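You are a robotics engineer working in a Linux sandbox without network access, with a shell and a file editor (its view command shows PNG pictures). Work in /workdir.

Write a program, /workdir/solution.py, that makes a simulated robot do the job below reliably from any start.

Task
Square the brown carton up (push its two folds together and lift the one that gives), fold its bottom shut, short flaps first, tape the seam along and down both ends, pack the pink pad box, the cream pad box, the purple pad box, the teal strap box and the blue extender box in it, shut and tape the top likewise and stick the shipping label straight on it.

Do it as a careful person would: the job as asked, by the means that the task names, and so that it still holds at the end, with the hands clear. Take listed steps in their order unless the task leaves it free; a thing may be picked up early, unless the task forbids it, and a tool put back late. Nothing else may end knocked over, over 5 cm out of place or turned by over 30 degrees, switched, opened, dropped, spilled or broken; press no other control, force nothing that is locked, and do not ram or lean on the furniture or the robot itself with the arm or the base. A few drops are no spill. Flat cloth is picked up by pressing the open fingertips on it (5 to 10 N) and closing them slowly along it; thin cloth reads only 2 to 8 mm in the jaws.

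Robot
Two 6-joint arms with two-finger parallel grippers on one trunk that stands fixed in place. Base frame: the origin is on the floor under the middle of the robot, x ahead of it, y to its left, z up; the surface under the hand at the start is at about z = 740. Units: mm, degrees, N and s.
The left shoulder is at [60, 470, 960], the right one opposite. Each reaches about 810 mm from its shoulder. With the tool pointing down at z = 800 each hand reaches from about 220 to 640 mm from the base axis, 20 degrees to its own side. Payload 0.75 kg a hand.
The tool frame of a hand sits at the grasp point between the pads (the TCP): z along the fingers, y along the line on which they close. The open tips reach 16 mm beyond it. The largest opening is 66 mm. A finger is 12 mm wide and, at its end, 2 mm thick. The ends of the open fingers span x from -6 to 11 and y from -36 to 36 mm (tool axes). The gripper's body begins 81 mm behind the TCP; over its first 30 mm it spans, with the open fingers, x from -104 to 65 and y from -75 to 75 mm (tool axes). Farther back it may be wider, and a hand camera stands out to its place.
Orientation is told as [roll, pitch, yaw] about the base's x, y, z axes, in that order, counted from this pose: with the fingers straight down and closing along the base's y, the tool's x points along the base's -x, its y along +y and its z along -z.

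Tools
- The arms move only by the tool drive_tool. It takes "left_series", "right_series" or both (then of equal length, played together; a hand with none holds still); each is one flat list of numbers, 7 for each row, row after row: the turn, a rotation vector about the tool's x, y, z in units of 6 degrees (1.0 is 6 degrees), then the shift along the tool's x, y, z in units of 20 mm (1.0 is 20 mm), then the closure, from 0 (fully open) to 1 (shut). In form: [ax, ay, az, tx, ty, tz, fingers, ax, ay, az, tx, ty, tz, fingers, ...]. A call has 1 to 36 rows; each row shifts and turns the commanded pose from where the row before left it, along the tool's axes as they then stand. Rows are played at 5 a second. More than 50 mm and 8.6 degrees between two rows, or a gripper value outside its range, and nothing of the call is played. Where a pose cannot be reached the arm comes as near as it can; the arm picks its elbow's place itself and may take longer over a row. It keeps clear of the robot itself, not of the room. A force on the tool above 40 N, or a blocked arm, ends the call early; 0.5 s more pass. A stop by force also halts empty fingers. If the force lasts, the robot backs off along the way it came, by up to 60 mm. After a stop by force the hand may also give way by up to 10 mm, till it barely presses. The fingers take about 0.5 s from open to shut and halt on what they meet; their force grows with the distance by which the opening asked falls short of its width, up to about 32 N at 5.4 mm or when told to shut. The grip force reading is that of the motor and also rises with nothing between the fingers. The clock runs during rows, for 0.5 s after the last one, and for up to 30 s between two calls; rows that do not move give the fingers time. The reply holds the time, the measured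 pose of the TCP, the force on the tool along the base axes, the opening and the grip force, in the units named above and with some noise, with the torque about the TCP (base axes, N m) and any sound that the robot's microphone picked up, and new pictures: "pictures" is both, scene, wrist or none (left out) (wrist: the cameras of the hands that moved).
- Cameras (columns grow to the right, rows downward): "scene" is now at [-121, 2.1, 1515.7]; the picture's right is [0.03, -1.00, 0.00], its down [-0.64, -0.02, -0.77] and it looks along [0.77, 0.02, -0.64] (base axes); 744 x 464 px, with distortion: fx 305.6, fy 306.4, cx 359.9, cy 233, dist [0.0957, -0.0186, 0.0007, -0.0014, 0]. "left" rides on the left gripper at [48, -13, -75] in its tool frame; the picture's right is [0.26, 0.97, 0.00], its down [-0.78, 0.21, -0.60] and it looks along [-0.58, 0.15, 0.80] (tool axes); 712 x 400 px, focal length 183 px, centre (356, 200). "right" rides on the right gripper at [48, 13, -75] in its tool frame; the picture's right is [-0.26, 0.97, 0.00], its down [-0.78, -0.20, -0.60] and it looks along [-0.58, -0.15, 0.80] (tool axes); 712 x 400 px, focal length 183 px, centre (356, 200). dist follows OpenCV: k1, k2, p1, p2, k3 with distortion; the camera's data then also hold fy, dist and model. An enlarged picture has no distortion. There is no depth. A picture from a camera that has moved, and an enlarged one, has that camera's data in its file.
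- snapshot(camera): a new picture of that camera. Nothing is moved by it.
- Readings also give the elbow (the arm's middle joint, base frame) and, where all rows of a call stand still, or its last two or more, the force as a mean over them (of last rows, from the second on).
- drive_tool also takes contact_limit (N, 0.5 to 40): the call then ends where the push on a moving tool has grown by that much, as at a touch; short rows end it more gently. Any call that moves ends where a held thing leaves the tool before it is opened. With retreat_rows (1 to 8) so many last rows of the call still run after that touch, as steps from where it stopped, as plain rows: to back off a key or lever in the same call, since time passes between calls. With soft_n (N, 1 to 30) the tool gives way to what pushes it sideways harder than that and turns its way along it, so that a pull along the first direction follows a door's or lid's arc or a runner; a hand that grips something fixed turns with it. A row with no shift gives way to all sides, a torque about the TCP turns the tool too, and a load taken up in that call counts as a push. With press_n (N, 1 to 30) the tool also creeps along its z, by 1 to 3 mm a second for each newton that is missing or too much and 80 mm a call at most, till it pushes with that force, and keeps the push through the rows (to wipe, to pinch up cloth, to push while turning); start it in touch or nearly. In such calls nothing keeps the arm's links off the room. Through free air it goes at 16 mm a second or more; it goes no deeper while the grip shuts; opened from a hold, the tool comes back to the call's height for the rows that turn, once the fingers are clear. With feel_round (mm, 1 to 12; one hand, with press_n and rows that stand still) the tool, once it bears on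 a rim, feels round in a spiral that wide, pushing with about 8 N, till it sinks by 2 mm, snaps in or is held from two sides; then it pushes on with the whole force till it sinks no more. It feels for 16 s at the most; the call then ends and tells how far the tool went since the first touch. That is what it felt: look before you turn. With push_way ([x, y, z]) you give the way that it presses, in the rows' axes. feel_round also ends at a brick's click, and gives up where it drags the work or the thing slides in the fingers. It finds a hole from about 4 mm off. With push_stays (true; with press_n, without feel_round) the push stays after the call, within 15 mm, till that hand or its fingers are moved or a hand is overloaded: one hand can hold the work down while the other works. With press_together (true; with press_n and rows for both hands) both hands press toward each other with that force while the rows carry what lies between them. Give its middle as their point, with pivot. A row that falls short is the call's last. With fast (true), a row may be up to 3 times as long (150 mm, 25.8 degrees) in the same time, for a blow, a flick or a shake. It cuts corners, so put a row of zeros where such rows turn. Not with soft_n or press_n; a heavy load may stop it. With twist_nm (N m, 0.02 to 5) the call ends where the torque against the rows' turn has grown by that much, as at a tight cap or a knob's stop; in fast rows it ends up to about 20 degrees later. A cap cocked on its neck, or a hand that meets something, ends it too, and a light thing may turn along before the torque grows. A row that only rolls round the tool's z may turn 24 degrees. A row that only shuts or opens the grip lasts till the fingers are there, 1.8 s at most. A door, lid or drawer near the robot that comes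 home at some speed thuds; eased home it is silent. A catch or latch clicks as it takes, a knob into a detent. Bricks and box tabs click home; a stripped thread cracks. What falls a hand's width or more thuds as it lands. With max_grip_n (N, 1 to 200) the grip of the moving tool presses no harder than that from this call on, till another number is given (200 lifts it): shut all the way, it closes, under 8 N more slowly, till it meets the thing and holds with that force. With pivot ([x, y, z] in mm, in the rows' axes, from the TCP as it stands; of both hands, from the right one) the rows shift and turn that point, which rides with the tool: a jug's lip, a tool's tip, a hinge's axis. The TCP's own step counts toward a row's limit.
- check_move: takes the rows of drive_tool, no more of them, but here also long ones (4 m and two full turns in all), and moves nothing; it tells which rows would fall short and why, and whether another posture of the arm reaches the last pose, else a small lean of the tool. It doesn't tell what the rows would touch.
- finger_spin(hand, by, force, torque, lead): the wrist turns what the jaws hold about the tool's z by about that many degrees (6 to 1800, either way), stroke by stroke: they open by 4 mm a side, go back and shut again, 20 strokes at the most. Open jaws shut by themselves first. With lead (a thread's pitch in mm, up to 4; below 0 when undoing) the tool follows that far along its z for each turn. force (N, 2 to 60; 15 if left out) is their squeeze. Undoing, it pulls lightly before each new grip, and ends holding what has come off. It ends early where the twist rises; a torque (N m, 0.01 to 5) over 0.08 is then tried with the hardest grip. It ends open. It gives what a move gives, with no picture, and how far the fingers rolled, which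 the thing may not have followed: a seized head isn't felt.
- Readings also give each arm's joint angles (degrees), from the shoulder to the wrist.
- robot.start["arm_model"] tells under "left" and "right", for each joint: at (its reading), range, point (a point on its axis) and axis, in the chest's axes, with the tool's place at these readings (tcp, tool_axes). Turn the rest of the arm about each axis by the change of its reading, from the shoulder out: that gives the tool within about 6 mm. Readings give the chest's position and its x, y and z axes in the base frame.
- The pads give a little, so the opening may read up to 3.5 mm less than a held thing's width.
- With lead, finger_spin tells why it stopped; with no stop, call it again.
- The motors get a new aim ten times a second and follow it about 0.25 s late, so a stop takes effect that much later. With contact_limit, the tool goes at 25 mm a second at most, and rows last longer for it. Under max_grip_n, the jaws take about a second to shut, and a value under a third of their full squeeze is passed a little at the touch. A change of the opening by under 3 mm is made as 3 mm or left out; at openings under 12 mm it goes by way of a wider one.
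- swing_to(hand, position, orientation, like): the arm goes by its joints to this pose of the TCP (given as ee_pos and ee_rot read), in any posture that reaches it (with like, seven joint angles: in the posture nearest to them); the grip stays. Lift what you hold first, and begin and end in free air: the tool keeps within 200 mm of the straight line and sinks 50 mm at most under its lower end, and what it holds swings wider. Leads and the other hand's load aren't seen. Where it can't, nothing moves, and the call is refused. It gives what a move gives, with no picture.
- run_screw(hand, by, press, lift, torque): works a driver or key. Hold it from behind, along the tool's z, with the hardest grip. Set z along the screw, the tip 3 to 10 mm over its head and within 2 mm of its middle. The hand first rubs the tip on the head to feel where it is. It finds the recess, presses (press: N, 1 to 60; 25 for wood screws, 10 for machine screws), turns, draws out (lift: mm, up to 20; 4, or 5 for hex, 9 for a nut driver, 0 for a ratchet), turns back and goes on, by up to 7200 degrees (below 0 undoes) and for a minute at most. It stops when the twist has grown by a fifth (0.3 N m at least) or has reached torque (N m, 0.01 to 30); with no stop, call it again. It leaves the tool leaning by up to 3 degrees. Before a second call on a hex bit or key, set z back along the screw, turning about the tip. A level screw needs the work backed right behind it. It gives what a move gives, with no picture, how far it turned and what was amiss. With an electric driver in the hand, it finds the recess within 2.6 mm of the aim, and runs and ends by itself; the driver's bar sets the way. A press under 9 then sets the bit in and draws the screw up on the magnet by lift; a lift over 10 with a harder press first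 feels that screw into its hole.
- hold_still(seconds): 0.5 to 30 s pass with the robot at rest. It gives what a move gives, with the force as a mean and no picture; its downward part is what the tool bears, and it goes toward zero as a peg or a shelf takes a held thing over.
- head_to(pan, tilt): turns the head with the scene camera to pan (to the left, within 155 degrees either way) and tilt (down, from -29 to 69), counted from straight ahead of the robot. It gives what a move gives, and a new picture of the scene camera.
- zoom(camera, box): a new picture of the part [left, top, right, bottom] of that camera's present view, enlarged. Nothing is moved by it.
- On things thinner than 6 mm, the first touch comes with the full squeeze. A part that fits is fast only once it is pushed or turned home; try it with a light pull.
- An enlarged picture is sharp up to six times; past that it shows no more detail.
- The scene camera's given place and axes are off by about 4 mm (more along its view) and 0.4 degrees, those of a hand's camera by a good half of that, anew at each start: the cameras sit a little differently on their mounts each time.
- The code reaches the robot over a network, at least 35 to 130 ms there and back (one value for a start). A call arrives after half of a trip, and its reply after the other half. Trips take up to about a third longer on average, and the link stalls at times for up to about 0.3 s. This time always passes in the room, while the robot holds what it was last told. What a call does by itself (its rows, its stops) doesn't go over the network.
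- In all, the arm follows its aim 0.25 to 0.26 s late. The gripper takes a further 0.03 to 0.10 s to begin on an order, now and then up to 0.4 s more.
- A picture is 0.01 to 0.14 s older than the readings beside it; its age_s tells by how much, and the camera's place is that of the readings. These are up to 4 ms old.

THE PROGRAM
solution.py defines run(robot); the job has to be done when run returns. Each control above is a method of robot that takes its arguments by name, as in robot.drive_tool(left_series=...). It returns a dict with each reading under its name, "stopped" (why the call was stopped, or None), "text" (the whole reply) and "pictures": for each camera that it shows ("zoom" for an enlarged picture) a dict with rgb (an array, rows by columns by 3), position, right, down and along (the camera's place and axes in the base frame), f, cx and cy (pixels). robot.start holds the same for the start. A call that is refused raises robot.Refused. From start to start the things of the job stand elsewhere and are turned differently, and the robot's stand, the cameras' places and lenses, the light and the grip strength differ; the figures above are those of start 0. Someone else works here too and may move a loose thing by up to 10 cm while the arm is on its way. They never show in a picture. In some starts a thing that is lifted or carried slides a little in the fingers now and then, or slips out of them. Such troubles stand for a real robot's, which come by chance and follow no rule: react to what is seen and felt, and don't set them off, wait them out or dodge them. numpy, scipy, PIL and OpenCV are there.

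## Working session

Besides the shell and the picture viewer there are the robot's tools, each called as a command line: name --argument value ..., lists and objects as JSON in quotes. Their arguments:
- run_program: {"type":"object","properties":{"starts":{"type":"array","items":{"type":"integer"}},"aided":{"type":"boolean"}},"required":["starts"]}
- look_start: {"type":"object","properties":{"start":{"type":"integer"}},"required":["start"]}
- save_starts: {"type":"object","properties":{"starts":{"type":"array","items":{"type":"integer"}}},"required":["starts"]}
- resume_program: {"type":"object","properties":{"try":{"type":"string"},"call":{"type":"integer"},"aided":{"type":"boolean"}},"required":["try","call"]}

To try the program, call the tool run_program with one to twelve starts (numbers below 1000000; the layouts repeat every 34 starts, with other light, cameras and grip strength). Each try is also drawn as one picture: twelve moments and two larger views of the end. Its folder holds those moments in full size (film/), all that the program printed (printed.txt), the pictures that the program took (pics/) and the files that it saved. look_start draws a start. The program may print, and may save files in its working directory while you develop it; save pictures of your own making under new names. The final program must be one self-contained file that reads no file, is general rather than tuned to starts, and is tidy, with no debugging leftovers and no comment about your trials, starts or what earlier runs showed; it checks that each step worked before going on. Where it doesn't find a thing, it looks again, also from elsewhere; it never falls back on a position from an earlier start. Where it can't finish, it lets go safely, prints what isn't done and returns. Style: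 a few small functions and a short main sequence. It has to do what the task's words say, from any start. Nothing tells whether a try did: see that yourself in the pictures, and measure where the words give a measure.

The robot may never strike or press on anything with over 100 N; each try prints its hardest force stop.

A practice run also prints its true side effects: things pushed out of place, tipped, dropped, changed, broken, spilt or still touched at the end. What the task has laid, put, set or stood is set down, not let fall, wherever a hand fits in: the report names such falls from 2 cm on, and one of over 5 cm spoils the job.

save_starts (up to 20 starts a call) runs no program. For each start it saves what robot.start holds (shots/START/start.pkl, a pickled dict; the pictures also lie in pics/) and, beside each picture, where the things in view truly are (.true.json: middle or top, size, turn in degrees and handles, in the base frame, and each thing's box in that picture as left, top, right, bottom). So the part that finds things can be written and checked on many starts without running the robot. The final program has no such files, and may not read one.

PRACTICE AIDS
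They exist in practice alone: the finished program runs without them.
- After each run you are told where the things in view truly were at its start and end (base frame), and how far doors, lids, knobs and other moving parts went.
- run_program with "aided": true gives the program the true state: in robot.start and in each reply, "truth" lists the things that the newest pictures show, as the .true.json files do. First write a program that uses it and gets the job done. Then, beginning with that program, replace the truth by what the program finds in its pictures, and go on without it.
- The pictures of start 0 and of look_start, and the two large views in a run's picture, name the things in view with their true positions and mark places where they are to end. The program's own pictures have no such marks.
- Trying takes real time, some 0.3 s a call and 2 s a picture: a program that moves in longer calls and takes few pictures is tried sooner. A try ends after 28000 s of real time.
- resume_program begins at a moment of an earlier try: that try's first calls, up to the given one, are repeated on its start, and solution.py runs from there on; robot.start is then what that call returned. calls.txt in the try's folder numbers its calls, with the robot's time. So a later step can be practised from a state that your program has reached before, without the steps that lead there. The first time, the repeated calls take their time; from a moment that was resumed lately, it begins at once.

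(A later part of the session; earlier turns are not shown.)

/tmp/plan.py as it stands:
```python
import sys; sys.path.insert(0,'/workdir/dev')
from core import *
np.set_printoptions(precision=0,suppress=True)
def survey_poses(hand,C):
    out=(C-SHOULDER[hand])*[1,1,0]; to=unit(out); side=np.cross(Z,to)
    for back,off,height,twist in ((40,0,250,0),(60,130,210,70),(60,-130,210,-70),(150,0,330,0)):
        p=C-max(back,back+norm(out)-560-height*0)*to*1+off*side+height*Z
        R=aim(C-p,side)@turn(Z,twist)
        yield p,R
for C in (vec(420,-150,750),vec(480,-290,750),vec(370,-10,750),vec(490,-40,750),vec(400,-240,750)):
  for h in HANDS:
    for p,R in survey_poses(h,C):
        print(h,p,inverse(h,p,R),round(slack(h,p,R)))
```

```bash
cd /workdir && cat dev/steps.py
```

```text
# ---------------------------------------------------------------- handling the carton

def still_there(rig, name):
    """Looks once more just before a thing is touched."""
    place = rig.places[name]
    if apart(place, find(rig, name, free=())) > 10:
        raise Failed(f"the {name} has been moved")


def tips(arm):
    return arm.pose[0] + 16 * arm.pose[1][:, 2]


def slide_flat_carton(rig):
    """Slides the flat carton under the right fingertips to where both hands get at its folds."""
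    def on_top(place, up):
        middle, R = frame(place, TABLE + 13.5 + up)
        return tip(middle, R @ turn(Z, 90) @ DOWN, OPEN)

    flat = find(rig, "flat carton")
    goal = squaring_place(rig, flat)
    for _ in range(3):
        if apart(flat, goal) < 9:
            break
        rig.enter({rig.right: [on_top(flat, 50), on_top(goal, 0)]})
        still_there(rig, "flat carton")
        rig.go(rig.right, on_top(flat, -8), on_top(goal + 5 * unit(goal - flat) * vec(1, 1, 0), -8), step=10)
        rig.shift(rig.right, 50 * Z)
        park(rig, "right")
        flat = find(rig, "flat carton")
    return flat


def squeeze_folds(rig, flat):
    """Stands the fingertips on the table at both folds and pushes these together. Returns where the carton then lies, and the push."""
    still_there(rig, "flat carton")
    along = frame(flat)[1][:, 0]
    rig.move({rig.left: [behind_fold(flat, 2, 0, -4)], rig.right: [raised(at_fold(flat, 2, -16), 0.5)]}, step=5)
    for press in range(0, 41, 4):
        rig.go(rig.right, raised(at_fold(flat, 2, press), 0.5), step=4)
        if rig.right.force @ along > 20 and (tips(rig.right) - tips(rig.left)) @ along < 422:
            break
    shift = (tips(rig.right) - frame(flat)[0]) @ along - 202
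    rig.show(f"squeezed {press} {shift:.1f} " + state(rig))
    return flat + shift * along, press + shift


def raise_walls(rig, flat, angle, slide):
    """Lifts the right fold from this angle on, and leans the walls over till their creases keep them upright."""
    left, right, along = rig.left, rig.right, frame(flat)[1][:, 0]
    rig.enter({left: [behind_fold(flat, angle, 0, 50), behind_fold(flat, angle), behind_fold(flat, 90, slide)],
               right: [raised(at_fold(flat, angle, -16), 50), *(at_fold(flat, a, 0, slide * (a > 50)) for a in (angle, 90, 135))]})
    rig.move({left: [behind_fold(flat, angle, 0, 22)], right: [raised(at_fold(flat, angle, -16), 16)]}, step=20)
    rig.settle(left, right)
    if angle < 8:
        pushed, press = squeeze_folds(rig, flat)
        flat, slide = pushed, slide + (flat - pushed) @ along
    else:
        press = 15
        rig.move({left: [behind_fold(flat, angle, 0, 2)], right: [at_fold(flat, angle, -16)]}, step=5)
    pressed = lambda a, slide=0: at_fold(flat, a, np.interp(a, [8, 25, 40, 90, 98], [press, 4, 0, 0, 12]), slide)
    rig.go(right, *(pressed(a) for a in [*range(3, 10), *np.arange(10, 50, 2.5)] if a > angle), pressed(max(angle, 50)), step=9)
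    note(f"  lifted {state(rig)} {norm(tips(left) - tips(right))}")
    if angle < 8 and norm(tips(left) - tips(right)) > 400:
        rig.play({right: [pressed(a) for a in range(48, 0, -4)]})
        raise Failed("the carton has not opened")
    angles, shares = np.linspace(max(angle, 50), 90, 20), np.linspace(0, 1, 20)
    rig.play({left: [behind_fold(flat, a, slide * s, min(12, 120 * s)) for a, s in zip(angles, shares)],
              right: [pressed(a, slide * s) for a, s in zip([*angles, 92, 94, 96, 98], [*shares, 1, 1, 1, 1])]})
    note(f"  upright {state(rig)}")
    rig.shift(left, 120 * Z - 60 * along)
    rig.leave(left)
    rig.play({right: [pressed(a, slide) for a in range(98, 138, 3)]})
    note(f"  over {state(rig)}")
    rig.call("hold_still", seconds=8)
    rig.play({right: [at_fold(flat, a, np.interp(a, [80, 92, 98], [-9, 0, 12]), slide) for a in range(137, 79, -3)]})
    rig.shift(right, 50 * Z + 50 * along)


def square_up(rig):
    park(rig, *HANDS)
    place, angle = find_opened(rig, rig.places["flat carton"])
    if angle < 8:
        raise_walls(rig, slide_flat_carton(rig), 2, SLIDE)
    else:
        raise_walls(rig, place + turn(Z, place[2]) @ X * 85 * (1 - cos(angle)), min(angle, 88), SLIDE * (angle < 50) / 2)
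    park(rig, *HANDS)
    rig.places["lying carton"], angle = find_opened(rig, place)
    if abs(angle - 90) > 7:
        raise Failed("the carton does not stay square")


def tumble(rig, before, after, end, heights, touch, roll=90, swing=90):
    """Clasps the carton by its end walls, rolls it away from the robot and sets it down at the place end.

    heights are those of its walls' middle before and after; touch is where it is held, from that middle.
    """
    start = find(rig, before)

    def held(share, lift, gap=-12):
        angle = roll * share
        height = heights[0] * cos(angle) + heights[1] * sin(angle) + lift
        middle, R = frame(start + (end - start) * share, TABLE + height)
        return {arm: clasp(arm.hand, middle + R @ turn(X, -angle) @ touch, R, swing - angle, gap) for arm in rig.arms.values()}

    each = lambda *rows: {arm: [row[arm] for row in rows] for arm in rig.arms.values()}
    rig.enter(each(held(0, 0, 25), *(held(share, 25) for share in np.linspace(0, 1, 5)), held(1, 0, 25)))
    still_there(rig, before)
    rig.settle(rig.left, rig.right, within=3)
    rig.move(each(held(0, 0)), step=6)
    rig.play(each(held(0, 8), held(0, 16), *(held(share, 25) for share in np.linspace(0, 1, 19)), *(held(1, h) for h in (15, 10, 6, 3, 0, -2))))
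    note(f"  down {state(rig)}")
    rig.move(each(held(1, -2, 8), held(1, 10, 30)), step=5)
    park(rig, *HANDS)
    rig.places["carton"] = find(rig, after, end, 60)


def turn_bottom_up(rig):
    tumble(rig, "lying carton", "carton with its bottom open", bottom_up_place(rig), (WIDE, DEEP + FLAP), 55 * Z)


# ---------------------------------------------------------------- folding and taping

def pinch_long_flaps(rig, rim, R):
    """Folds in the short flaps, then takes the long ones low down, which keeps the short ones under, and starts them."""
    both = lambda *poses: {arm: [pose(arm.hand) for pose in poses] for arm in rig.arms.values()}
    short = lambda angle: lambda hand: short_flap(hand, rim, R, angle)
    long = lambda angle, up, *closure: lambda hand: long_flap(hand, rim, R, angle, 40, up, *closure)
    rig.play(both(*map(short, range(-20, 106, 8))))
    rig.call("hold_still", seconds=5)
    note("  short " + state(rig))
    rig.move(both(short(30), lambda hand: raised(short(30)(hand), 70), long(0, 110, OPEN), long(0, 50)), step=20)
    rig.move(both(long(0, 50, opening(16)), long(0, 0)), step=8)
    rig.settle(rig.left, rig.right, within=2.5)
    rig.play(both(*[long(0, 0, SHUT)] * 3, *(long(angle, 0) for angle in range(0, 51, 5))))
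    rig.call("hold_still", seconds=2)
    note("  rolled " + state(rig))


def leave_long_flap(rig, arm, rim, R):
    rig.go(arm, long_flap(arm.hand, rim, R, 24, 40, 0))
    rig.grip(arm, opening(24))
    rig.go(arm, long_flap(arm.hand, rim, R, 22, 35, 45), step=10)
    rig.go(arm, long_flap(arm.hand, rim, R, 22, -35, 80), step=15)


def find_rim(rig, side, state, *args, **options):
    """The middle of the carton's rim and its axes, with this side up and its flaps in this state."""
    place = rig.places["carton"] = find(rig, f"carton with its {side} {state}", rig.places["carton"], *args, **options)
    return frame(place, TABLE + UNDER[side] + 2 * DEEP)


def fold_flaps(rig, side):
    """Folds the short flaps in, then the long ones, and leaves the left hand holding these down."""
    left, right = rig.left, rig.right
    rim, R = find_rim(rig, side, "open")
    ways = {arm: [*(short_flap(arm.hand, rim, R, a) for a in (-25, 105)),
                  *(long_flap(arm.hand, rim, R, a, 40, up) for a, up in ((0, 110), (0, 0), (50, 0)))] for arm in (left, right)}
    ways[right] += [far_flap(rim, R, 0), far_flap(rim, R, 90)]
    rig.enter(ways)
    still_there(rig, f"carton with its {side} open")
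    pinch_long_flaps(rig, rim, R)
    leave_long_flap(rig, right, rim, R)
    rig.go(right, raised(right.goal, 45), raised(far_flap(rim, R, 5), 60), far_flap(rim, R, 5), step=20)
    note("  behind " + state(rig))
    rig.go(right, *(far_flap(rim, R, angle) for angle in range(12, 91, 6)), far_flap(rim, R, 90, 18), step=7)
    note("  far " + state(rig))
    leave_long_flap(rig, left, rim, R)
    rim, R = find_rim(rig, side, "ajar", 50, 16, free=())
    rig.swing(left, *near_flap(rim, R, 10, 0, -35)[:2], (False, True))
    rig.grip(left, OPEN)
    rig.go(left, near_flap(rim, R, 10), step=15)
    note("  round " + state(rig))
    rig.go(left, *(near_flap(rim, R, angle) for angle in range(18, 91, 6)), near_flap(rim, R, 90, 48), step=7)
    rig.shift(right, 60 * Z)
    park(rig, "right")
    rig.show("held " + state(rig))
    return find_rim(rig, side, "shut", 40, 8, free=())


def held_gun(arm, grip):
    """The pose of the gun in this hand."""
    p, R = arm.pose
    return p - R @ grip[1].T @ grip[0], R @ grip[1].T


def measure_grip(rig, grip, spread):
    """How the gun truly sits in the right hand, from its red parts."""
    def slipped(v):
        return grip[0] + v[:3], spin(v[3:]) @ grip[1]

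    shape = lambda v: moved(gun_parts(), *held_gun(rig.right, slipped(v)))
    target = Target(rig.zoom(np.vstack(shape(np.zeros(6))), margin=0.4), "red")
    values, (match,) = fit([target], shape, np.zeros(6), spread, (45, 30, 15, 8, 4))
    note(f"  grip {values} {match:.2f}")
    if match < 0.5 or not 12 < rig.right.width < 30:
        raise Failed("the tape gun is not in the hand")
    return slipped(values)


def take_gun(rig):
    """Picks up the tape gun by its handle. Returns how it sits in the hand."""
    right, place = rig.right, find(rig, "tape gun", free=("right",))
    pose = on_gun(place)
    rig.enter({right: [(*raised(pose, 70), opening(46)), pose, raised(pose, 260)]})
    still_there(rig, "tape gun")
    rig.go(right, raised(pose, 40), step=15)
    rig.settle(right)
    rig.go(right, pose, step=8)
    rig.settle(right)
    rig.grip(right, SHUT)
    rig.go(right, raised(pose, 40), step=5)
    rig.go(right, raised(pose, 260), step=15)
    note("  lifted", gunlog(rig))
    return measure_grip(rig, GUN_GRIP, [5, 1.5, 3, 2, 8, 2])


def roll_gun(rig, rim, R, grip, stops, step=5):
    """Takes the roller through these stops, steering it back onto the seam at each. Returns what was heard."""
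    right, heard = rig.right, ""
    for at in stops:
        heard += rig.go(right, gun_on(rim, R, *at, grip), step=step)
        astray = right.miss.reshape(2, 3) @ R * [[0, 1, 0], [1, 0, 1]]
        right.trim = np.clip(right.trim + 0.7 * (astray @ R.T).ravel(), -15, 15)
        note(f"  {at}", gunlog(rig, rim, R, grip), astray.ravel()[[1,3,5]])
    return heard


def run_tape(rig, rim, R, grip):
    """Rolls the tape up the right end, along the seam and down the left end, and cuts it there. Tells whether it went on in one piece."""
    left, right = rig.left, rig.right
    roll = lambda *stops, step=5: roll_gun(rig, rim, R, grip, stops, step)
    roll((LONG + 38, -36, 20), step=15)
    rig.settle(right)
    first = roll((LONG - 13, -38, 20), (LONG - 13, -22, 20), (LONG - 13, -7, 20), step=3)
    along = roll((LONG + 5, 6, 20), (LONG - 4, 22, 15), (105, 18, 10), (102, 7, 10), (98, -2, 10), (65, -2, 10), (35, -2, 10))
    rig.shift(left, 85 * Z)
    rig.swing(left, *raised(beyond_seam(rim, R, 0), 50)[:2], (False, True))
    rig.go(left, beyond_seam(rim, R, -10), step=15)
    rig.go(left, beyond_seam(rim, R, 45), step=7)
    along += roll(*((x, -2, 18 - x / 4) for x in range(5, -116, -30)))
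    ck("end", rim=rim, R=R, grip=grip)
    along += roll((-LONG - 12, -2, 46), (-LONG - 30, -4, 46))
    rig.settle(right, within=3)
    last = roll((-LONG + 10, -4, 46), (-LONG + 10, -18, 46), (-LONG + 10, -32, 46), step=3)
    last += roll((-LONG, -38, 36), (-LONG, -38, 26))
    roll((-LONG - 40, -30, 30), (-LONG - 40, 70, 30), (LONG, 110, 10), step=15)


def tape_seam(rig, rim, R):
    grip = take_gun(rig)
    stroke = (LONG + 45, 40, 20), (LONG + 30, -42, 20), (30, 12, 10), (-LONG, 12, 45), (-LONG - 15, -30, 45)
    rig.enter({rig.right: [gun_on(rim, R, *at, grip) for at in stroke]})
    grip = measure_grip(rig, grip, [5, 1.5, 0.4, 1, 8, 2])
    ck("gun", rim=rim, R=R, grip=grip)
    run_tape(rig, rim, R, grip)
```

```bash
cd /workdir && cat dev/plan.py
```

```text
# ---------------------------------------------------------------- poses of the hands

HAND = np.vstack([block((-6, 8), (-36, 36), (16,)), block((-15, 15), (-44, 44), (-20,)), block((-30, 30), (-58, 58), (-55,)),
                  block((-35, 35), (-75, -38, 0, 38, 75), (-81, -105)), block((65,), (-27, 0, 27), (-63, -92)),
                  block((-104,), (-23, 23), (-100, -138)), block((-35, 35), (-35, 35), (-150, -200))])  # its corners, fingers open
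SLIDE = 95.0  # how far the carton is taken away from the goods while its walls rise
SLOTS = (62, 7), (0, 4), (-62, 7), (31, 45), (-31, 45)  # for the boxes: along the carton, and above the table
ROLLER = vec(104, -60, 0)  # the tape gun's roller, from the middle of the roll
GUN_GRIP = vec(-76, -27, -2), aim(vec(sin(34), 0, -cos(34)), Y)  # the hand, from there
GUN_HUNG = GUN_GRIP[0], turn(Y, -6) @ GUN_GRIP[1]  # the same, once the gun has sagged in the jaws


def tip(p, R, *closure):
    """The pose that puts the fingertips at p."""
    return (p - 16 * R[:, 2], R, *closure)


def opening(mm):
    return 1 - mm / 66


def raised(pose, by):
    return (pose[0] + by * Z, *pose[1:])


def behind_fold(flat, angle, slide=0.0, up=0.0):
    """The left fingertips behind the carton's left fold, leaning away from the wall that rises there and toward their shoulder."""
    (middle, R), tilt = frame(flat), np.interp(angle, [64, 90], [22, 50])
    axes = turn(Z, np.clip(-70 - flat[2], 0, 25)) @ aim(vec(sin(tilt), 0, -cos(tilt)), Y)
    return tip(middle + R @ vec(slide - 216, -10, up), R @ axes, SHUT)


def at_fold(flat, angle, press, slide=0.0):
    """The right fingertips pressed on the carton's right fold, which has risen by angle."""
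    (middle, R), share = frame(flat), np.interp(angle, [50, 90], [0, 1])
    tilt = 8 - 33 * share
    p = vec(33 + slide, -10, -1) + (170 - press) * vec(cos(angle), 0, sin(angle)) - 8 * share * vec(sin(tilt - 18), 0, cos(tilt - 18))
    return tip(middle + R @ p, R @ aim(vec(-sin(tilt), 0, -cos(tilt)), -Y), SHUT)


def clasp(hand, middle, R, swing, gap):
    """Open fingertips on this hand's end wall. R's x runs to the right end; swing leans the hand from straight down toward R's y."""
    inward = R[:, 0] * (1 if hand == "left" else -1)
    along = R @ vec(0, sin(swing), -cos(swing))
    z, x = sin(83) * inward + cos(83) * along, sin(83) * along - cos(83) * inward
    return tip(middle - (LONG + 2 + gap) * inward, aim(z, np.cross(z, x)), opening(44))


def own_end(hand, R):
    """The carton's axes as this hand sees them, with x running inward from its end."""
    return R if hand == "left" else R @ turn(Z, 180)


def short_flap(hand, rim, R, angle):
    """Shut fingertips that have pushed this hand's short flap in by that angle."""
    R, lean = own_end(hand, R), np.interp(angle, [0, 90, 130], [45, 40, 30])
    touch = vec(3.5 - LONG, 0, -4) + turn(Y, angle) @ vec(-6, 0, 55)
    return tip(rim + R @ touch, R @ aim(vec(sin(lean), 0, -cos(lean)), Y), SHUT)


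def long_flap(hand, rim, R, angle, inset, height, *closure):
    """Fingertips on both faces of a long flap (the left hand's is the near one) that is turned in by angle."""
    R, flap = own_end(hand, R), turn(X, -angle)
    p = vec(inset - LONG, 3.5 - WIDE, 0) + flap @ vec(0, -1.75, height)
    return tip(rim + R @ p, R @ flap @ aim(vec(1, 0, -1), Y), *closure)


def far_flap(rim, R, angle, press=0.0):
    """The right hand's shut fingertips on the middle of the far flap, which they have pushed in by angle."""
    touch = vec(0, WIDE - 3.5, -press) + turn(X, angle) @ vec(0, 8, 58)
    share = np.interp(angle, [40, 90], [0, 1])
    return tip(rim + R @ touch, R @ turn(X, -10 * share) @ turn(Y, 40 - 12 * share) @ aim(-Z, -Y), SHUT)


def near_flap(rim, R, angle, press=0.0, inset=62.0):
    """The left hand's open fingers, nearly level. One has pushed the near flap in by angle; at 90 they span the seam."""
    touch = vec(inset - LONG, 36.5 - WIDE, 8 - press) + turn(X, -angle) @ vec(0, -3.5, 52)
    return tip(rim + R @ touch, R @ turn(Z, 22) @ aim(vec(cos(24), 0, -sin(24)), Y), OPEN)


def beyond_seam(rim, R, press):
    """The left hand's fingertips on the far flap, clear of the tape gun's way."""
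    return tip(rim + R @ vec(-78, 64, 8 - press), R @ turn(Z, -35) @ aim(vec(cos(24), 0, -sin(24)), Y), opening(24))


def on_gun(place, grip=GUN_GRIP):
    """The hand on the handle of the tape gun that lies at this place."""
    middle, R = frame(place, TABLE + GUN_LEVEL)
    return middle + R @ grip[0], R @ grip[1]


def gun_on(rim, R, along, height, lean, grip):
    """The hand's pose when the gun's roller is at this place over the seam and its handle leans to the left by lean."""
    axes = R @ turn(Y, -lean) @ np.column_stack([-Z, X, -Y])
    return rim + R @ vec(along, 0, height) + axes @ (grip[0] - ROLLER), axes @ grip[1]


def on_box(name, place, foot, lean=20, tilt=0):
    """Fingertips on the long sides of a box that stands so high off the table. They point along its heading by lean."""
    top, R = frame(place, TABLE + foot + GOODS[name][2])
    return tip(top + R @ vec(8, 0, -16), R @ turn(X, tilt) @ aim(vec(sin(lean), 0, -cos(lean)), Y))


def in_slot(name, carton_place, slot):
    """The right hand with a box just over its place in the carton, leaning so as to keep clear of the flaps."""
    along, foot = SLOTS[slot]
    return on_box(name, carton_place + turn(Z, carton_place[2]) @ vec(along, 14, 90), foot + 5, 20, -along / 5)


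# ---------------------------------------------------------------- choosing places

BULK = {"goods board": cuboid(*BOARD), "label": [block((-57, 80), (-70, 70), (0, 75))],
        "tape gun": [block((-54, 54), (-22, 22), (0, 58)), block((-38, 38), (-38, 38), (0, 58)), block((-22, 22), (-54, 54), (0, 58)),
                     block((-190, -40), (-38, -16), (0, 46)), block((40, 117), (-73, -25), (0, 58))],
        **{name: cuboid(*size, 8) for name, size in GOODS.items()}}


def room(points, bulks):
    """The least distance from some points to some blocks, each given with its place."""
    least = np.inf
    for solids, place in bulks:
        origin, R = frame(place)
        local = (points - origin) @ R
        for solid in solids:
            outside = np.maximum(solid.min(0) - local, local - solid.max(0))
            least = min(least, (np.linalg.norm(np.maximum(outside, 0), axis=1) + np.minimum(outside.max(1), 0)).min())
    return least


def in_the_way(rig, *but):
    return [(BULK[name], place) for name, place in rig.places.items() if name in BULK and name not in but]


def corners_of(*poses, fingers=66):
    hand = HAND - (HAND[:, 2:] > -60) * np.sign(HAND) * vec(0, 33 - fingers / 2, 0)
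    return np.vstack([hand @ pose[1].T + pose[0] for pose in poses])


def footprint(place, half_length, half_width):
    xs, ys = np.linspace(-half_length, half_length, 13), np.linspace(-half_width, half_width, 9)
    return placed([np.vstack([block(xs, ys[[0, -1]], (4,)), block(xs[[0, -1]], ys, (4,))])], *place)[0]


def best(candidates, margins, enough=np.inf):
    """The candidate whose least margin is the greatest, or the first one with enough of it."""
    found = -np.inf, None
    for candidate in candidates:
        least = np.inf
        for margin in margins(candidate):
            least = min(least, margin)
            if least <= found[0]:
                break
        else:
            found = least, candidate
            if least >= enough:
                break
    note(f"  best {found}")
    return found[1]


def squaring_place(rig, flat):
    """The nearest place from which both hands get at the flat carton's folds."""
    def margins(place):
        lefts, right = [behind_fold(place, 0), behind_fold(place, 76, SLIDE, 10), behind_fold(place, 90, SLIDE, 10)], at_fold(place, 2, -13)
        yield comfort("left", lefts) * 0.7
        yield footprint(place, 140, DEEP)[:, 0].min() - rig.edge + 8
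        yield room(corners_of(*lefts, fingers=0), in_the_way(rig)) + 3
        yield room(corners_of(right, fingers=0), in_the_way(rig))
        yield room(footprint(place, 206, 137), in_the_way(rig)) + 3

    shifts = sorted(block(range(-40, 41, 10), range(-100, 1, 20), (0,)), key=norm)
    return best([flat + turn(Z, flat[2]) @ shift for shift in shifts], margins, 8)


def gun_margins(place, height, gun):
    """How far the carton is from the tape gun, and from the hand that takes it."""
    yield room(footprint(place, LONG, WIDE), [(BULK["tape gun"], gun)]) / 2
    yield room(corners_of(on_gun(gun), fingers=45), [(cuboid(2 * LONG, 2 * WIDE, height), place)]) / 2


def closing_margins(rig, place, height):
    """How well both hands can fold and tape the flaps of a carton of this height, and fetch the gun past it."""
    rim, R = frame(place, TABLE + height)
    yield (footprint(place, LONG, WIDE)[:, 0].min() - rig.edge + 40) / 2
    yield room(footprint(place, LONG, WIDE), in_the_way(rig)) / 2
    yield comfort("right", [gun_on(rim, R, *at, GUN_HUNG) for at in ((-LONG - 30, 0, 46), (LONG + 30, -36, 20))])
    yield comfort("left", [beyond_seam(rim, R, 0)])
    yield from gun_margins(place, height, rig.places["tape gun"])
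    for hand in HANDS:
        last = [near_flap(rim, R, 0), near_flap(rim, R, 90)] if hand == "left" else [far_flap(rim, R, 25), far_flap(rim, R, 90)]
        yield comfort(hand, last + [short_flap(hand, rim, R, 105), long_flap(hand, rim, R, 0, 40, 100), long_flap(hand, rim, R, 50, 40, 0)])


def clasp_margins(rig, place, *holds):
    """How well both hands get at the end walls, for each hold: its place from the middle of the carton's footprint, and its swing."""
    middle, R = frame(place)
    for hand in HANDS:
        poses = [clasp(hand, middle + R @ vec(0, across, height), R, swing, gap) for across, height, swing in holds for gap in (0, 25)]
        yield comfort(hand, poses)
        yield room(corners_of(*poses), in_the_way(rig))


def work_place(margins):
    """The best place for closing the carton, allowing for the way it creeps while its flaps are folded."""
    return best(block(range(300, 441, 20), range(-80, -281, -20), range(-55, -91, -5)), margins) + vec(8, 0, 3)


def bottom_up_place(rig):
    def margins(place):
        yield from closing_margins(rig, place, 2 * DEEP + FLAP)
        yield from clasp_margins(rig, place, (55, DEEP + FLAP, 0), (-50, DEEP + FLAP + 15, 90))

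    return work_place(margins)


def upright_place(rig, gun_home):
    def margins(place):
        yield from closing_margins(rig, place, 2 * DEEP + 3.5)
        yield from clasp_margins(rig, place, (15, WIDE + 50, 0), (-33, WIDE + 55, 90), (55, DEEP + 36, 0))
        yield from gun_margins(place, 2 * DEEP + 7, gun_home)
        yield comfort("right", [raised(in_slot("pink", place, slot), up) for slot in (0, 2) for up in (0, 215)])

    return work_place(margins)


def relay_place(rig, name):
    """Where the left hand can set a box down for the right one: on the table or well on the board."""
    others = in_the_way(rig, name, "goods board") + [(carton(3.5, FLAP), rig.places["carton"])]

    def margins(place):
        rim, foot = footprint(place, *np.divide(GOODS[name][:2], 2)), foot_at(rig, place)
        yield place[0] - rig.edge - 25
        yield room(footprint(place, GOODS[name][0] / 2, 40) + 20 * Z, others)
        yield room(rim, [(BULK["goods board"], rig.places["goods board"])]) + 8 if foot == 0 else board_margin(rig, place) - 25
        poses = [raised(on_box(name, place, foot), up) for up in (0, 70)]
        yield room(corners_of(*poses), others)
        yield from (comfort(hand, poses) for hand in HANDS)

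    return best(block(range(260, 521, 15), range(-120, 121, 15), range(-60, 61, 20)), margins)


def board_margin(rig, place):
    """How far a place lies inside the goods board."""
    middle, R = frame(rig.places["goods board"])
    return (np.divide(BOARD[:2], 2) - np.abs((frame(place)[0] - middle) @ R)[:2]).min()


def foot_at(rig, place):
    return BOARD[2] * (board_margin(rig, place) > 0)
```

```bash
cd /workdir && cat dev/vision.py
```

```text
TINTS = {"grey": (0, 0), "card": (0.55, 0.06), "tape": (1.3, 0.15), "red": (1.1, -0.5), "board": (-0.13, 0.12),
         "pink": (0.18, -0.17), "cream": (0.13, 0.03), "purple": (-0.16, -0.24), "teal": (-0.47, 0.19), "blue": (-0.6, -0.04)}


class Target:
    """How a kind of thing stands out in a picture: where it is, where it may be hidden, and a signal for its edges."""

    def __init__(self, view, kind):
        self.view = view
        light, warm, green = tints(view.colour)
        names = np.array(list(TINTS))[np.argmin([(warm - w)**2 + 3 * (green - g)**2 for w, g in TINTS.values()], axis=0)]
        pale = np.isin(names, ("grey", "cream"))
        hidden = (light < 0.2) | np.isin(names, list(GOODS) if kind == "board" else [])
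        if kind == "white":
            mask, signal, hidden = pale & (light > 0.7), view.colour[..., 2], hidden & False
        else:
            mask = np.isin(names, [kind, {"card": "tape", "red": "pink"}.get(kind, kind)])
            signal = np.mean(view.colour, -1) * (np.dstack([warm, green]) @ (unit(TINTS[kind] * vec(1, 3))))
            if kind == "cream":
                lit = (pale & (light > 0.85)).astype(np.float32)
                glare = pale & (light * cv2.blur(lit, (240, 240)) > 1.07 * cv2.blur(light * lit, (240, 240)))
                mask, signal = mask | glare, np.where(glare, 0.15, signal)
        self.layers = np.dstack([mask & ~hidden, hidden, signal]).astype(np.float32)


def search(target, solids, guess, radius, turns):
    """The place within radius of the guess, at one of these turns, whose outline best covers the thing. With a score up to 1."""
    view, level = target.view, TABLE + np.vstack(solids)[:, 2].mean()
    size = np.linalg.norm(np.vstack(solids), axis=1).max() * 1.3 + 30
    cell = max(2.5, size / 45, radius / 90)
    half, small = int((radius + size) / cell), int(size / cell)
    grid = np.stack(np.meshgrid(*[np.arange(-half, half + 1) * cell] * 2), -1)
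    points = np.dstack([grid + guess[:2], np.full(grid.shape[:2], level)])
    mask, hidden, _ = np.moveaxis(view.sample(target.layers, view.project(points).reshape(grid.shape)), -1, 0)
    seen = np.nan_to_num(2 * mask + hidden - 1)
    best = -1.0, guess
    for yaw in guess[2] + np.array(turns):
        cover = np.zeros((2 * small + 1,) * 2, np.float32)
        for solid in placed(solids, *guess[:2], yaw):
            shadow = view.eye[:2] + (solid - view.eye)[:, :2] * (level - view.eye[2]) / (solid[:, 2:] - view.eye[2])
            cv2.fillConvexPoly(cover, cv2.convexHull(np.round((shadow - guess[:2]) / cell + small).astype(np.int32)), 1)
        ring = cv2.dilate(cover, np.ones((7, 7), np.uint8)) - cover
        score = cv2.filter2D(seen, -1, cover / cover.sum() - ring / max(ring.sum(), 1)) / 2 - (np.linalg.norm(grid, axis=-1) > radius)
        at = np.unravel_index(score.argmax(), score.shape)
        if score[at] > best[0]:
            best = score[at], vec(*(guess[:2] + grid[at]), yaw)
    return best[1], best[0]


def outline(view, solids, spacing=7):
    """Points on the outline of some convex solids, as blends of two corners, with outward normals."""
    corners, first = np.vstack(solids), np.cumsum([0] + [len(s) for s in solids])
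    pixels = np.clip(view.project(corners), -3000, 3000)
    cover = np.zeros(view.rgb.shape[:2], np.uint8)
    rows = []
    for a, b in zip(first, first[1:]):
        hull = a + cv2.convexHull(pixels[a:b].astype(np.float32), returnPoints=False)[:, 0]
        cv2.fillConvexPoly(cover, np.round(pixels[hull] * 16).astype(np.int32), 1, shift=4)
        for i, j in zip(hull, np.roll(hull, -1)):
            side = pixels[j] - pixels[i]
            count = int(min(norm(side), 1500) / spacing)
            rows += [(i, j, (k + 0.5) / count, side[1] / norm(side), -side[0] / norm(side)) for k in range(count)]
    rows = np.reshape(rows, (-1, 5))
    blend = np.zeros((len(rows), len(corners)))
    blend[np.arange(len(rows)), rows[:, 0].astype(int)] = 1 - rows[:, 2]
    blend[np.arange(len(rows)), rows[:, 1].astype(int)] = rows[:, 2]
    if not len(rows):
        return blend, rows[:, 3:]
    beyond = view.project(blend @ corners)[:, None] + rows[:, None, 3:] * vec(2, 5)[:, None]
    free = view.sample(cover.astype(np.float32), beyond).max(1) < 0.5
    return blend[free], rows[free, 3:]


def find_edges(target, solids, reach):
    """Matches the solids' outline with the thing's edges in the picture, within reach pixels."""
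    blend, normals = outline(target.view, solids)
    if not len(blend):
        return blend, normals, normals, 0
    pixels = target.view.project(blend @ np.vstack(solids))
    steps = np.arange(-reach - 4, reach + 4.1, 0.5)
    mask, hidden, signal = np.moveaxis(target.view.sample(target.layers, pixels[:, None] + normals[:, None] * steps[:, None]), -1, 0)
    fall = np.nan_to_num(signal[:, 6:-10] - signal[:, 10:-6])
    plain = (mask[:, :-16] > 0.5) & (mask[:, 16:] < 0.5) & (hidden[:, 16:] < 0.5)
    score = np.where(plain, fall, 0) / (1 + (steps[8:-8] / reach) ** 2)
    best = score[:, 1:-1].argmax(1) + 1
    a, b, c = (fall[np.arange(len(best)), best + k] for k in (-1, 0, 1))
    offset = steps[8 + best] + 0.25 * np.clip((a - c) / np.minimum(a - 2 * b + c, -1e-6), -2, 2)
    good = score.max(1) > 0.02
    in_sight = good | (hidden[:, len(steps) // 2 + 8] < 0.5)
    return blend[good], normals[good], (pixels + normals * offset[:, None])[good], in_sight.sum()


def fit(targets, shape, start, spread, reaches=(25, 12, 6, 4), prepare=None, expected=None):
    """Adjusts the parameters of shape (a list of convex solids) till its outline lies on the edges seen.

    spread tells how far each may be from what is expected. Returns them, and the share of the
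    outline in sight that then matches, for each picture.
    """
    values, spread = np.array(start, float), np.array(spread, float)
    expected = values.copy() if expected is None else expected

    def misses(values):
        if prepare:
            prepare(values)
        corners = np.vstack(shape(values))
        return [((t.view.project(blend @ corners) - seen) * normals).sum(1) for t, (blend, normals, seen, _) in zip(targets, edges)]

    for reach in reaches:
        if prepare:
            prepare(values)
        edges = [find_edges(t, shape(values), reach) for t in targets]
        for _ in range(3):
            miss = np.concatenate(misses(values))
            slopes = np.column_stack([(np.concatenate(misses(values + d)) - miss) * 100 for d in np.diag(spread / 100)])
            scale = reach / 5
            weight = 0.3 / (scale**2 + miss**2)
            values += spread * np.linalg.solve((slopes.T * weight) @ slopes + np.eye(len(values)),
                                               -(slopes.T * weight) @ miss - (values - expected) / spread)
    return values, [(np.abs(m) < 2.5).sum() / max(e[3], 12) for m, e in zip(misses(values), edges)]


# ---------------------------------------------------------------- the things

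LONG, WIDE, DEEP, FLAP = 123.5, 88.5, 50.5, 86.5  # the carton's outer half sizes, and a flap's length
UNDER = {"bottom": FLAP, "top": 3.5}  # how high its walls are off the table with this side up
GOODS = {"pink": (105, 52, 38), "cream": (105, 52, 38), "purple": (105, 52, 38), "teal": (75, 45, 32), "blue": (75, 45, 32)}
BOARD, LABEL = (350, 170, 8), (114, 76, 1)
GUN_LEVEL, LABEL_LEVEL = 29.0, 74.0  # above the table


def moved(solids, p, R=np.eye(3)):
    return [solid @ R.T + p for solid in solids]


def placed(solids, x, y, yaw, z=TABLE):
    return moved(solids, vec(x, y, z), turn(Z, yaw))


def frame(place, z=TABLE):
    return vec(*place[:2], z), turn(Z, place[2])


def block(xs, ys, zs):
    return np.array([(x, y, z) for x in xs for y in ys for z in zs], float)


def cuboid(length, width, height, foot=0.0):
    return [block((-length / 2, length / 2), (-width / 2, width / 2), (foot, foot + height))]


def gun_parts():
    """The tape gun's red core and handle, from the middle of its roll, with x along the handle to the nose."""
    core = np.array([(36 * cos(a), 36 * sin(a), 26) for a in range(0, 360, 15)])
    return [core, np.vstack([block((-187, -59), (-37, -17), (-15, 13)), block((-189, -57), (-34.5, -19.5), (-17, 15))])]


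def flat_carton():
    """The upper faces of the flat carton. x runs from fold to fold, the raised one ahead."""
    def sheet(x0, x1, half, z0, z1):
        return np.array([(x, y, z) for x, z in ((x0, z0), (x1, z1)) for y in (-half, half)], float)
    return [sheet(-206, -35, 47, 7.5, 13.5), sheet(-202.5, -38, 133.5, 7.5, 13.5), sheet(-35, 206, 51, 13.5, 13.5),
            sheet(-32, 202.5, 137, 13.5, 13.5), sheet(-202.5, 32, 137, 3.5, 3.5), sheet(38, 202.5, 133.5, 3.5, 9.5)]


def carton(under, over):
    """The squared carton on the table, from below the middle of its walls, with flaps that stand out by so much below and above."""
    def ring(inset, low, high):
        return np.vstack([block((inset - 120, 120 - inset), (-WIDE, WIDE), (low, high)),
                          block((-LONG, LONG), (inset - 85, 85 - inset), (low + 4, high - 4))])
    return [ring(0, under, under + 2 * DEEP), ring(3.5, 0, under + 2 * DEEP + over)]


def ajar_flap(under):
    """The near long flap, standing a little inward."""
    return moved([block((3.5 - LONG, LONG - 3.5), (-3.5, 0), (0, FLAP))], vec(0, 3.5 - WIDE, under + 2 * DEEP), turn(X, -22))


def lying_carton(angle=90.0, far=FLAP):
    """The carton as a tube on its side, with its end walls raised by angle."""
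    def laid(x, y, z):
        inner = np.clip(y, -85, 85)
        return x + inner * cos(angle), z - FLAP - DEEP, 3.5 + (inner + 85) * sin(angle) + y - inner
    return [np.column_stack(laid(*solid.T)) for solid in carton(FLAP, far)]


SHAPES = {  # how each thing is seen
    "flat carton": ("card", flat_carton()),
    "lying carton": ("card", lying_carton()),
    "lying taped carton": ("card", lying_carton(far=3.5)),
    **{f"carton with its {side} {state}": ("card", solids) for side, under in UNDER.items() for state, solids in (
        ("open", carton(under, FLAP)), ("ajar", carton(under, 3.5) + ajar_flap(under)), ("shut", carton(under, 3.5)))},
    "tape gun": ("red", moved(gun_parts(), GUN_LEVEL * Z)),
    "goods board": ("board", cuboid(*BOARD)),
    "label": ("white", cuboid(*LABEL, LABEL_LEVEL)),
    **{name: (name, cuboid(*size, 4)) for name, size in GOODS.items()}}


def locate(view, name, guess, radius, turns=40, solids=None):
    """The place (x, y, heading) of a thing within radius of a guess in one picture, or None."""
    target, solids = Target(view, SHAPES[name][0]), solids or SHAPES[name][1]
    place, score = search(target, solids, guess, radius, np.arange(-turns, turns + 1, 8))
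    place, score = search(target, solids, place, 25, np.arange(-6, 7, 2))
    scale = view.focal[0] / norm(view.eye - frame(place)[0])
    place, (match,) = fit([target], lambda v: placed(solids, *v), place, [8, 8, 5], np.ceil(scale * vec(10, 5, 2) + 2))
    note(f"  locate {name} {view.camera} {place} score {score:.2f} match {match:.2f}")
    return place if score > 0.3 and match > (0.45 if "carton" in name else 0.55) else None


def find(rig, name, guess=None, radius=110, turns=40, free=HANDS):
    """Finds a thing with the scene camera; failing that, with the free hands parked, then with their cameras."""
    guess = np.array(rig.places[name] if guess is None else guess, float)
    corners = np.vstack(placed(SHAPES[name][1], *guess))
    around = np.vstack([corners + radius * way for way in (X, -X, Y, -Y)])

    def views():
        yield rig.zoom(around, margin=0)
        park(rig, *free)
        yield rig.zoom(around, margin=0)
        for hand in free:
            rig.swing(rig.arms[hand], *next(survey_poses(rig.arms[hand], frame(guess, corners[:, 2].max())[0])))
            yield rig.snap(hand)
            park(rig, hand)

    for view in views():
        place = locate(view, name, guess, radius, turns)
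        if place is not None:
            rig.places[name] = place
            return place
    raise Failed(f"the {name} was not found")


def find_opened(rig, guess):
    """The place of the carton that lies on its side, and the angle to which its end walls have risen."""
    target = Target(rig.zoom(np.vstack(placed(cuboid(620, 400, 180), *guess)), margin=0), "card")
    trials = [(*search(target, lying_carton(angle), guess, 160, range(-20, 21, 10)), angle) for angle in (2, 15, 30, 50, 70, 90, 110)]
    place, score, angle = max(trials, key=lambda trial: trial[1])
    values, (match,) = fit([target], lambda v: placed(lying_carton(v[3]), *v[:3]), [*place, angle], [15, 15, 6, 12], (25, 15, 8, 4))
    note(f"  opened {values} score {score:.2f} match {match:.2f} | {state(rig)}")
    if match < 0.45:
        raise Failed("the carton was not found")
    return values[:3], values[3]


def table_edge(view):
    """The x at which the bright table begins."""
    xs = np.arange(130, 380, 4)
    light = view.sample(tints(view.colour)[0], view.project(block(xs, range(-450, 300, 10), (TABLE,))).reshape(len(xs), -1, 2))
    return xs[np.cumsum(np.nansum(np.sign(light - 0.62), axis=1)).argmin()] + 2.0


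def apart(a, b):
    """How far the ends of a thing have moved between two places."""
    return norm((a - b)[:2]) + 1.5 * abs(wrap(a[2] - b[2]))


# ---------------------------------------------------------------- calibration

def park(rig, *hands):
    rig.leave(*(rig.arms[hand] for hand in hands))
    for hand in hands:
        side = np.sign(SHOULDER[hand][1])
        rig.swing(rig.arms[hand], vec(220, 400 * side, 1100), turn(Z, -20 * side) @ DOWN)


def survey_poses(arm, middle):
    """Four unlike postures from which a hand's camera sees a place."""
    out = (middle - SHOULDER[arm.hand]) * vec(1, 1, 0)
    ahead, side = unit(out), np.cross(Z, unit(out))
    for back, aside, height, twist in ((30, 0, 270, 0), (50, 120, 240, 50), (140, 0, 340, 0), (50, -110, 240, -50)):
        p = middle - (back + 0.85 * max(0, norm(out) - 560)) * ahead + aside * side + height * Z
        yield p, aim(middle - p, side) @ turn(Z, twist) @ turn(Y, 10)


def calibrate(rig):
    """Finds the joints' zero errors and the cameras' mounting errors from many views of the flat carton."""
    park(rig, *HANDS)
    rig.look_ahead()
    place = find(rig, "flat carton", (440, -150, -90), 230)
    targets = [Target(rig.zoom(np.vstack(placed(flat_carton(), *place))), "card")]
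    for arm in rig.arms.values():
        for pose in survey_poses(arm, frame(place)[0]):
            rig.swing(arm, *pose)
            targets.append(Target(rig.snap(arm.hand), "card"))
        park(rig, arm.hand)
    if apart(place, find(rig, "flat carton")) > 8:
        raise Failed("the flat carton has been moved")
    parts = {"scene": slice(3, 9), "left": slice(9, 24), "right": slice(24, 39)}

    def prepare(values):
        for t in targets:
            t.view.place(values[parts[t.view.camera]])

    arm_spread = [2, 0.5, 0.5, 3, 2, 3, 2.5, 2.5, 1.5, 0.25, 0.25, 0.25, 2, 2, 2]
    values, match = fit(targets, lambda v: placed(flat_carton(), *v[:3]), [*place] + [0] * 36,
                        [20, 20, 3, 0.4, 0.4, 0.4, 4, 4, 6] + 2 * arm_spread, (45, 30, 20, 12, 6, 4, 3), prepare)
    note(f"  calibrate {np.round(match, 2).tolist()} {values}")
    if np.mean(match) < 0.6:
        raise Failed("the cameras' pictures do not agree")
    rig.scene_errors, rig.left.errors, rig.right.errors = (values[part] for part in parts.values())
    for arm in rig.arms.values():
        arm.goal = arm.pose


def survey(rig):
    """Finds all the things of the job."""
    rig.edge = table_edge(rig.snap("scene"))
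    x, y, _ = find(rig, "flat carton")
    board = find(rig, "goods board", (x, y + 360, 0), 170)
    for name in GOODS:
        find(rig, name, board, 190, 88)
    find(rig, "tape gun", (x + 40, y - 300, 0), 190, 48)
    find(rig, "label", (x + 220, y - 130, 0), 160, 48)
```

```bash
cd /workdir && cat dev/dbg.py dev/build.py dev/off.py dev/lg.sh dev/tl.sh dev/see.sh dev/clear.py
```

```text
import json, time, pickle, traceback
np.set_printoptions(precision=1,suppress=True,linewidth=200)
G=None
def note(*a):
    with open('log.txt','a') as f: print(f"[{G.n if G else 0}]",*a,file=f)
class DRig(Rig):
    def __init__(s,robot):
        s.n=0; s.truth={}; s.seen=[]; s.reply=robot.start; s.took(robot.start); super().__init__(robot)
    def took(s,r):
        if 'truth' in r: s.seen=[t['name'] for t in r['truth']]
        for t in r.get('truth',[]): s.truth[t['name']]=t
    def call(s,name,**kw):
        s.n+=1
        try: r=super().call(name,**kw)
        except Failed as e:
            s.n-=1; note('REFUSED',name,str(e)[:300]); raise
        s.took(r)
        if 'left_ee_pos' in r:
            s.reply=r
            if name in('drive_tool','hold_still','swing_to') and not r['stopped']:
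                with open('kp.txt','a') as f:
                    for h,a in s.arms.items():
                        if h+'_series' in kw or kw.get('hand')==h: print(h,name,*np.round(np.r_[inverse(h,*a.told,a.flipped),inverse(h,*a.read,a.flipped),a.force,r[h+'_torque']],3).tolist(),file=f)
            extra=[l[:260] for l in r['text'].split('\n') if not l.startswith(('clock','left_','right_','chest','head pan','stops so far','left joints','right joints'))]
            if extra and name!='head_to': note('  !',name,extra)
        return r
    def show(s,tag,*arms):
        note(f"{tag}",*[f"{a.hand[0].upper()} p{a.pose[0]} e{a.pose[0]-a.goal[0]} er{rotvec(a.pose[1]@a.goal[1].T)} F{a.force.round()} w{a.width}" for a in arms or s.arms.values()])
    def peek(s,P,half=250):
        return s.zoom([P+half*d for d in (Y,-Y)],margin=0)
def state(g):
    T=g.truth; c=T.get('brown carton',{})
    return ' '.join(map(str,['C' if 'brown carton' in g.seen else 'C(old)',c.get('centre'),c.get('yaw'),'tilt',c.get('tilt'),*[f"{n[13:].replace(' flap','').replace('bottom','b').replace('top','t').replace(' ','.')}={T[n]['now']:.0f}" for n in sorted(g.seen) if 'now' in T[n] and (abs(T[n]['now'])>3 or 'wall' in n)]]))
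def thing(g,key):
    return [('' if n in g.seen else 'OLD ')+str({k:v for k,v in t.items() if k not in('box','size')}) for n,t in g.truth.items() if key in n]
def savepic(name,rgb): cv2.imwrite(name,np.ascontiguousarray(rgb[:,:,::-1]))
def ck(name,**st):
    g=G
    d={k:v for k,v in g.__dict__.items() if k not in('robot','arms','left','right','scene','reply')}
    d['reply']={k:v for k,v in g.reply.items() if k!='pictures'}
    d['_arms']={h:dict(a.__dict__) for h,a in g.arms.items()}
    d['_scene']={k:v for k,v in g.scene.__dict__.items() if k not in('rgb','colour')}; d['_shape']=g.scene.rgb.shape
    pickle.dump((d,st),open(f'ck_{name}.pkl','wb')); open(f'ck_{name}.txt','w').write(f"{g.n} {g.reply['clock']}")
    note(f"CK {name} t={g.reply['clock']}",state(g))
def restore(robot):
    import base64,zlib
    d,st=pickle.loads(zlib.decompress(base64.b64decode(CK)))
    g=DRig.__new__(DRig); DRig.__init__(g,robot); arms=g.arms; g.__dict__.update(d)
    for h in HANDS: arms[h].__dict__.update(d['_arms'][h])
    g.scene=View.__new__(View); g.scene.__dict__.update(d['_scene']); g.scene.rgb=np.zeros(d['_shape'],np.uint8)
    return g,st
def run(robot):
    global G
    G,st=restore(robot) if CK else (DRig(robot),{})
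    env=globals(); env.update(st); env.update(g=G,rig=G,robot=robot)
    try: exec(CODE,env)
    except Exception as e:
        note('EXC',traceback.format_exc()[-900:]); print('EXC',repr(e)[:200]); G.show('at exc'); note(state(G))
        try: G.snap('scene')
        except Exception: pass

def gunlog(g,rim=None,R=None,grip=None):
    A=g.right; T=g.truth['red tape gun']; O,ax=held_gun(A,grip or GUN_GRIP)
    c,h=np.array(T['centre']),np.array(T['handles'][0]); d=unit(c-h); n=unit(np.cross(d,ax[:,1])); a=turn(n,-10.6)@d; b=np.cross(n,a)
    s=f"pivot {np.degrees(np.arcsin(a@ax[:,2])):.1f} O-err {ax.T@(c+37*a+8.5*b-O)} w {A.width} {'' if 'red tape gun' in g.seen else 'OLD'}"
    if rim is None: return s
    C=g.truth['brown carton']
    return s+f" true {R.T@(c+141*a-51.5*b-rim)} mine {R.T@(O+ax@ROLLER-rim)} F {(R.T@A.force).round()} C {C['centre']} {C['yaw']}"
def away(g,rim,R,grip):
    p,Q=gun_on(rim,R,-LONG-45,-30,40,grip); g.go(g.right,(p,Q),gun_on(rim,R,-LONG-45,70,30,grip),gun_on(rim,R,LONG,110,10,grip),step=15)
def inspect(g,rim,R):
    g.shift(g.left,70*Z); w=rim+R@vec(-LONG,0,-25); p=w+R@vec(-120,0,70)
    g.swing(g.left,p,aim(w-p,R[:,1])@turn(Y,20),(False,True)); v=g.snap('left')
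    g.zoom([w+R@vec(0,a,b) for a in(-90,90) for b in(-60,50)],v)
"""build.py 'stage code' [rundir ckname]   (stage code is python run with g; ck('name') saves a checkpoint)"""
import sys,base64,zlib,os,glob
s=''.join(open(f'/workdir/dev/{p}.py').read() for p in ('core','vision','plan','steps','dbg'))
code=sys.argv[1]
if code.endswith('.py'): code=open('/workdir/dev/'+code).read()
s+='\nCODE='+repr(code)+'\nCK=None\n'
if len(sys.argv)>2:
    d=sorted(glob.glob(f'/workdir/runs/{sys.argv[2]}*'))[0]
    s+='CK="'+base64.b64encode(zlib.compress(open(f'{d}/ck_{sys.argv[3]}.pkl','rb').read())).decode()+'"\n'
    print('resume',os.path.basename(d),'at',open(f'{d}/ck_{sys.argv[3]}.txt').read())
open('/workdir/solution.py','w').write(s); compile(s,'s','exec'); compile(code,'c','exec')
"""offline helpers: exec(open('/workdir/dev/off.py').read())"""
import os,pickle,json,glob
for p in ('core','vision','plan'): exec(open(f'/workdir/dev/{p}.py').read())
np.set_printoptions(precision=1,suppress=True,linewidth=200)
note=print
class Fake:
    def __init__(s,n): s.start=pickle.load(open(f'/workdir/shots/{n}/start.pkl','rb'))
def startview(n,cam='scene'):
    r=Fake(n); g=Rig(r); return g,View(g,cam,r.start['pictures'][cam])
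LAY=json.load(open('/workdir/dev/layouts.json')); LAY=[LAY[str(i)] for i in range(34)]
exec(open('/workdir/dev/clear.py').read())
class FakeRig:
    def __init__(s,n): s.edge=json.load(open('/workdir/dev/lay2.json'))[n]['edge']; s.places={k:np.array(v,float) for k,v in json.load(open('/workdir/dev/lay2.json'))[n]['places'].items()}

def state(g): return ''
def loadview(run,pic,ck='cal',ckrun=None):
    d=pickle.load(open(f'/workdir/runs/{ckrun or run}/ck_{ck}.pkl','rb'))[0]
    g=Rig(Fake(0)); g.scene_errors=d['scene_errors']; g.white=d['white']; g.places=d['places']; g.edge=d['edge']
    j=json.load(open(f'/workdir/runs/{run}/pics/{pic}.json')); j['rgb']=cv2.imread(f'/workdir/runs/{run}/pics/{pic}.png')[:,:,::-1].copy()
    return g,j
def draw(view,solids,name='/workdir/view/a.png'):
    im=np.ascontiguousarray(view.rgb[:,:,::-1]); im=cv2.resize(im,None,fx=2,fy=2); b,n=outline(view,solids)
    for p in view.project(b@np.vstack(solids)): cv2.circle(im,tuple(int(c) for c in np.round((p+.5)*2-.5)),1,(0,255,0),-1)
    cv2.imwrite(name,im)
#!/bin/bash
# lg.sh NNN [from-pattern] [exclude] [width]
for d in /workdir/runs/$1*; do echo "== $(basename $d)"; sed -n "/${2:-.}/,\$p" $d/log.txt | grep -v "${3:-locate flat}\|^ \|^$\|Traceback" | sed 's/np.float64//; s/(the readings are.*//' | cut -c1-${4:-210}; done
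#!/bin/bash
/workdir/dev/lg.sh "$@" | sed 's/O-err.*w [0-9.]*//; s/drive_tool//; s/F \[[^]]*\]//; s/\.0\b//g; s/  */ /g' | awk '/heard/{sub(/.*heard:/,""); h=$0; next} {print $0, h; h=""}'
#!/bin/bash
# see.sh N [cols] [dir]: montage of the last N pictures of the newest run
d=${3:-$(ls -dt /workdir/runs/* | head -1)}
python3 /workdir/dev/mont.py /workdir/view/a.png ${2:-3} $(ls $d/pics/*.png | tail -$1)
echo $d
"""offline clearance model: boxes (centre, axes, half sizes)"""
def box(p,R,lo,hi): lo,hi=np.array(lo,float),np.array(hi,float); return p+R@((lo+hi)/2),R,(hi-lo)/2
def seg(a,b,r):
    z=unit(b-a); R=aim(z,Y if abs(z[1])<.9 else X); return (a+b)/2,R,vec(r,r,norm(b-a)/2)
def hand_boxes(hand,p,R,w=66,flipped=False,arm=True):
    B={}
    for s in (-1,1):
        for k,(z0,z1,x0,x1,t) in enumerate(((0,16,-6,10,4),(-20,0,-13,15,11),(-40,-20,-21,22,18),(-81,-40,-30,30,25))):
            y=sorted((s*w/2,s*(w/2+t))); B[f'finger{s}{k}']=box(p,R,(x0,y[0],z0),(x1,y[1],z1))
    B['rail']=box(p,R,(-35,-75,-105),(35,75,-81)); s=1 if hand=='right' else -1
    B['cube']=box(p,R,(36,13*s-14,-92),(65,13*s+14,-63)); B['d405']=box(p,R,(-104,-23,-138),(-35,23,-100)); B['body']=box(p,R,(-35,-35,-215),(35,35,-105))
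    if arm:
        q=inverse(hand,p,R,flipped); e=SHOULDER[hand]+turn(Z,q[0])@turn(Y,q[1])@vec(60,0,300)
        B['fore']=seg(e,p-200*R[:,2],30); B['upper']=seg(SHOULDER[hand],e,35)
    return B
def gun_boxes(O,A):
    B={f'roll{k}':box(O,A@turn(Z,k),(-50,-21,-29),(50,21,29)) for k in (0,45,90,135)}
    B['handle']=box(O,A,(-190,-37,-18),(-57,-14,18)); B['roller']=box(O,A,(92,-70,-29),(116,-46,29)); B['nose']=box(O,A,(40,-55,-29),(93,-25,29)); return B
def points(b):
    c,R,h=b; g=[np.linspace(-x,x,max(2,int(x/7)+1)) for x in h]; P=np.array(np.meshgrid(*g)).reshape(3,-1).T
    return P[(np.abs(np.abs(P)-h)<1e-6).any(1)]@R.T+c
def sdf(P,b):
    c,R,h=b; d=np.abs((P-c)@R)-h; return np.linalg.norm(np.maximum(d,0),axis=1)+np.minimum(d.max(1),0)
def gap(A,B):
    best=(1e9,)
    for i,a in A.items():
        Pa=None
        for j,b in B.items():
            if norm(a[0]-b[0])-norm(a[2])-norm(b[2])>best[0]: continue
            if Pa is None: Pa=points(a)
            d=min(sdf(Pa,b).min(),sdf(points(b),a).min())
            if d<best[0]: best=(round(d),i,j)
    return best
```

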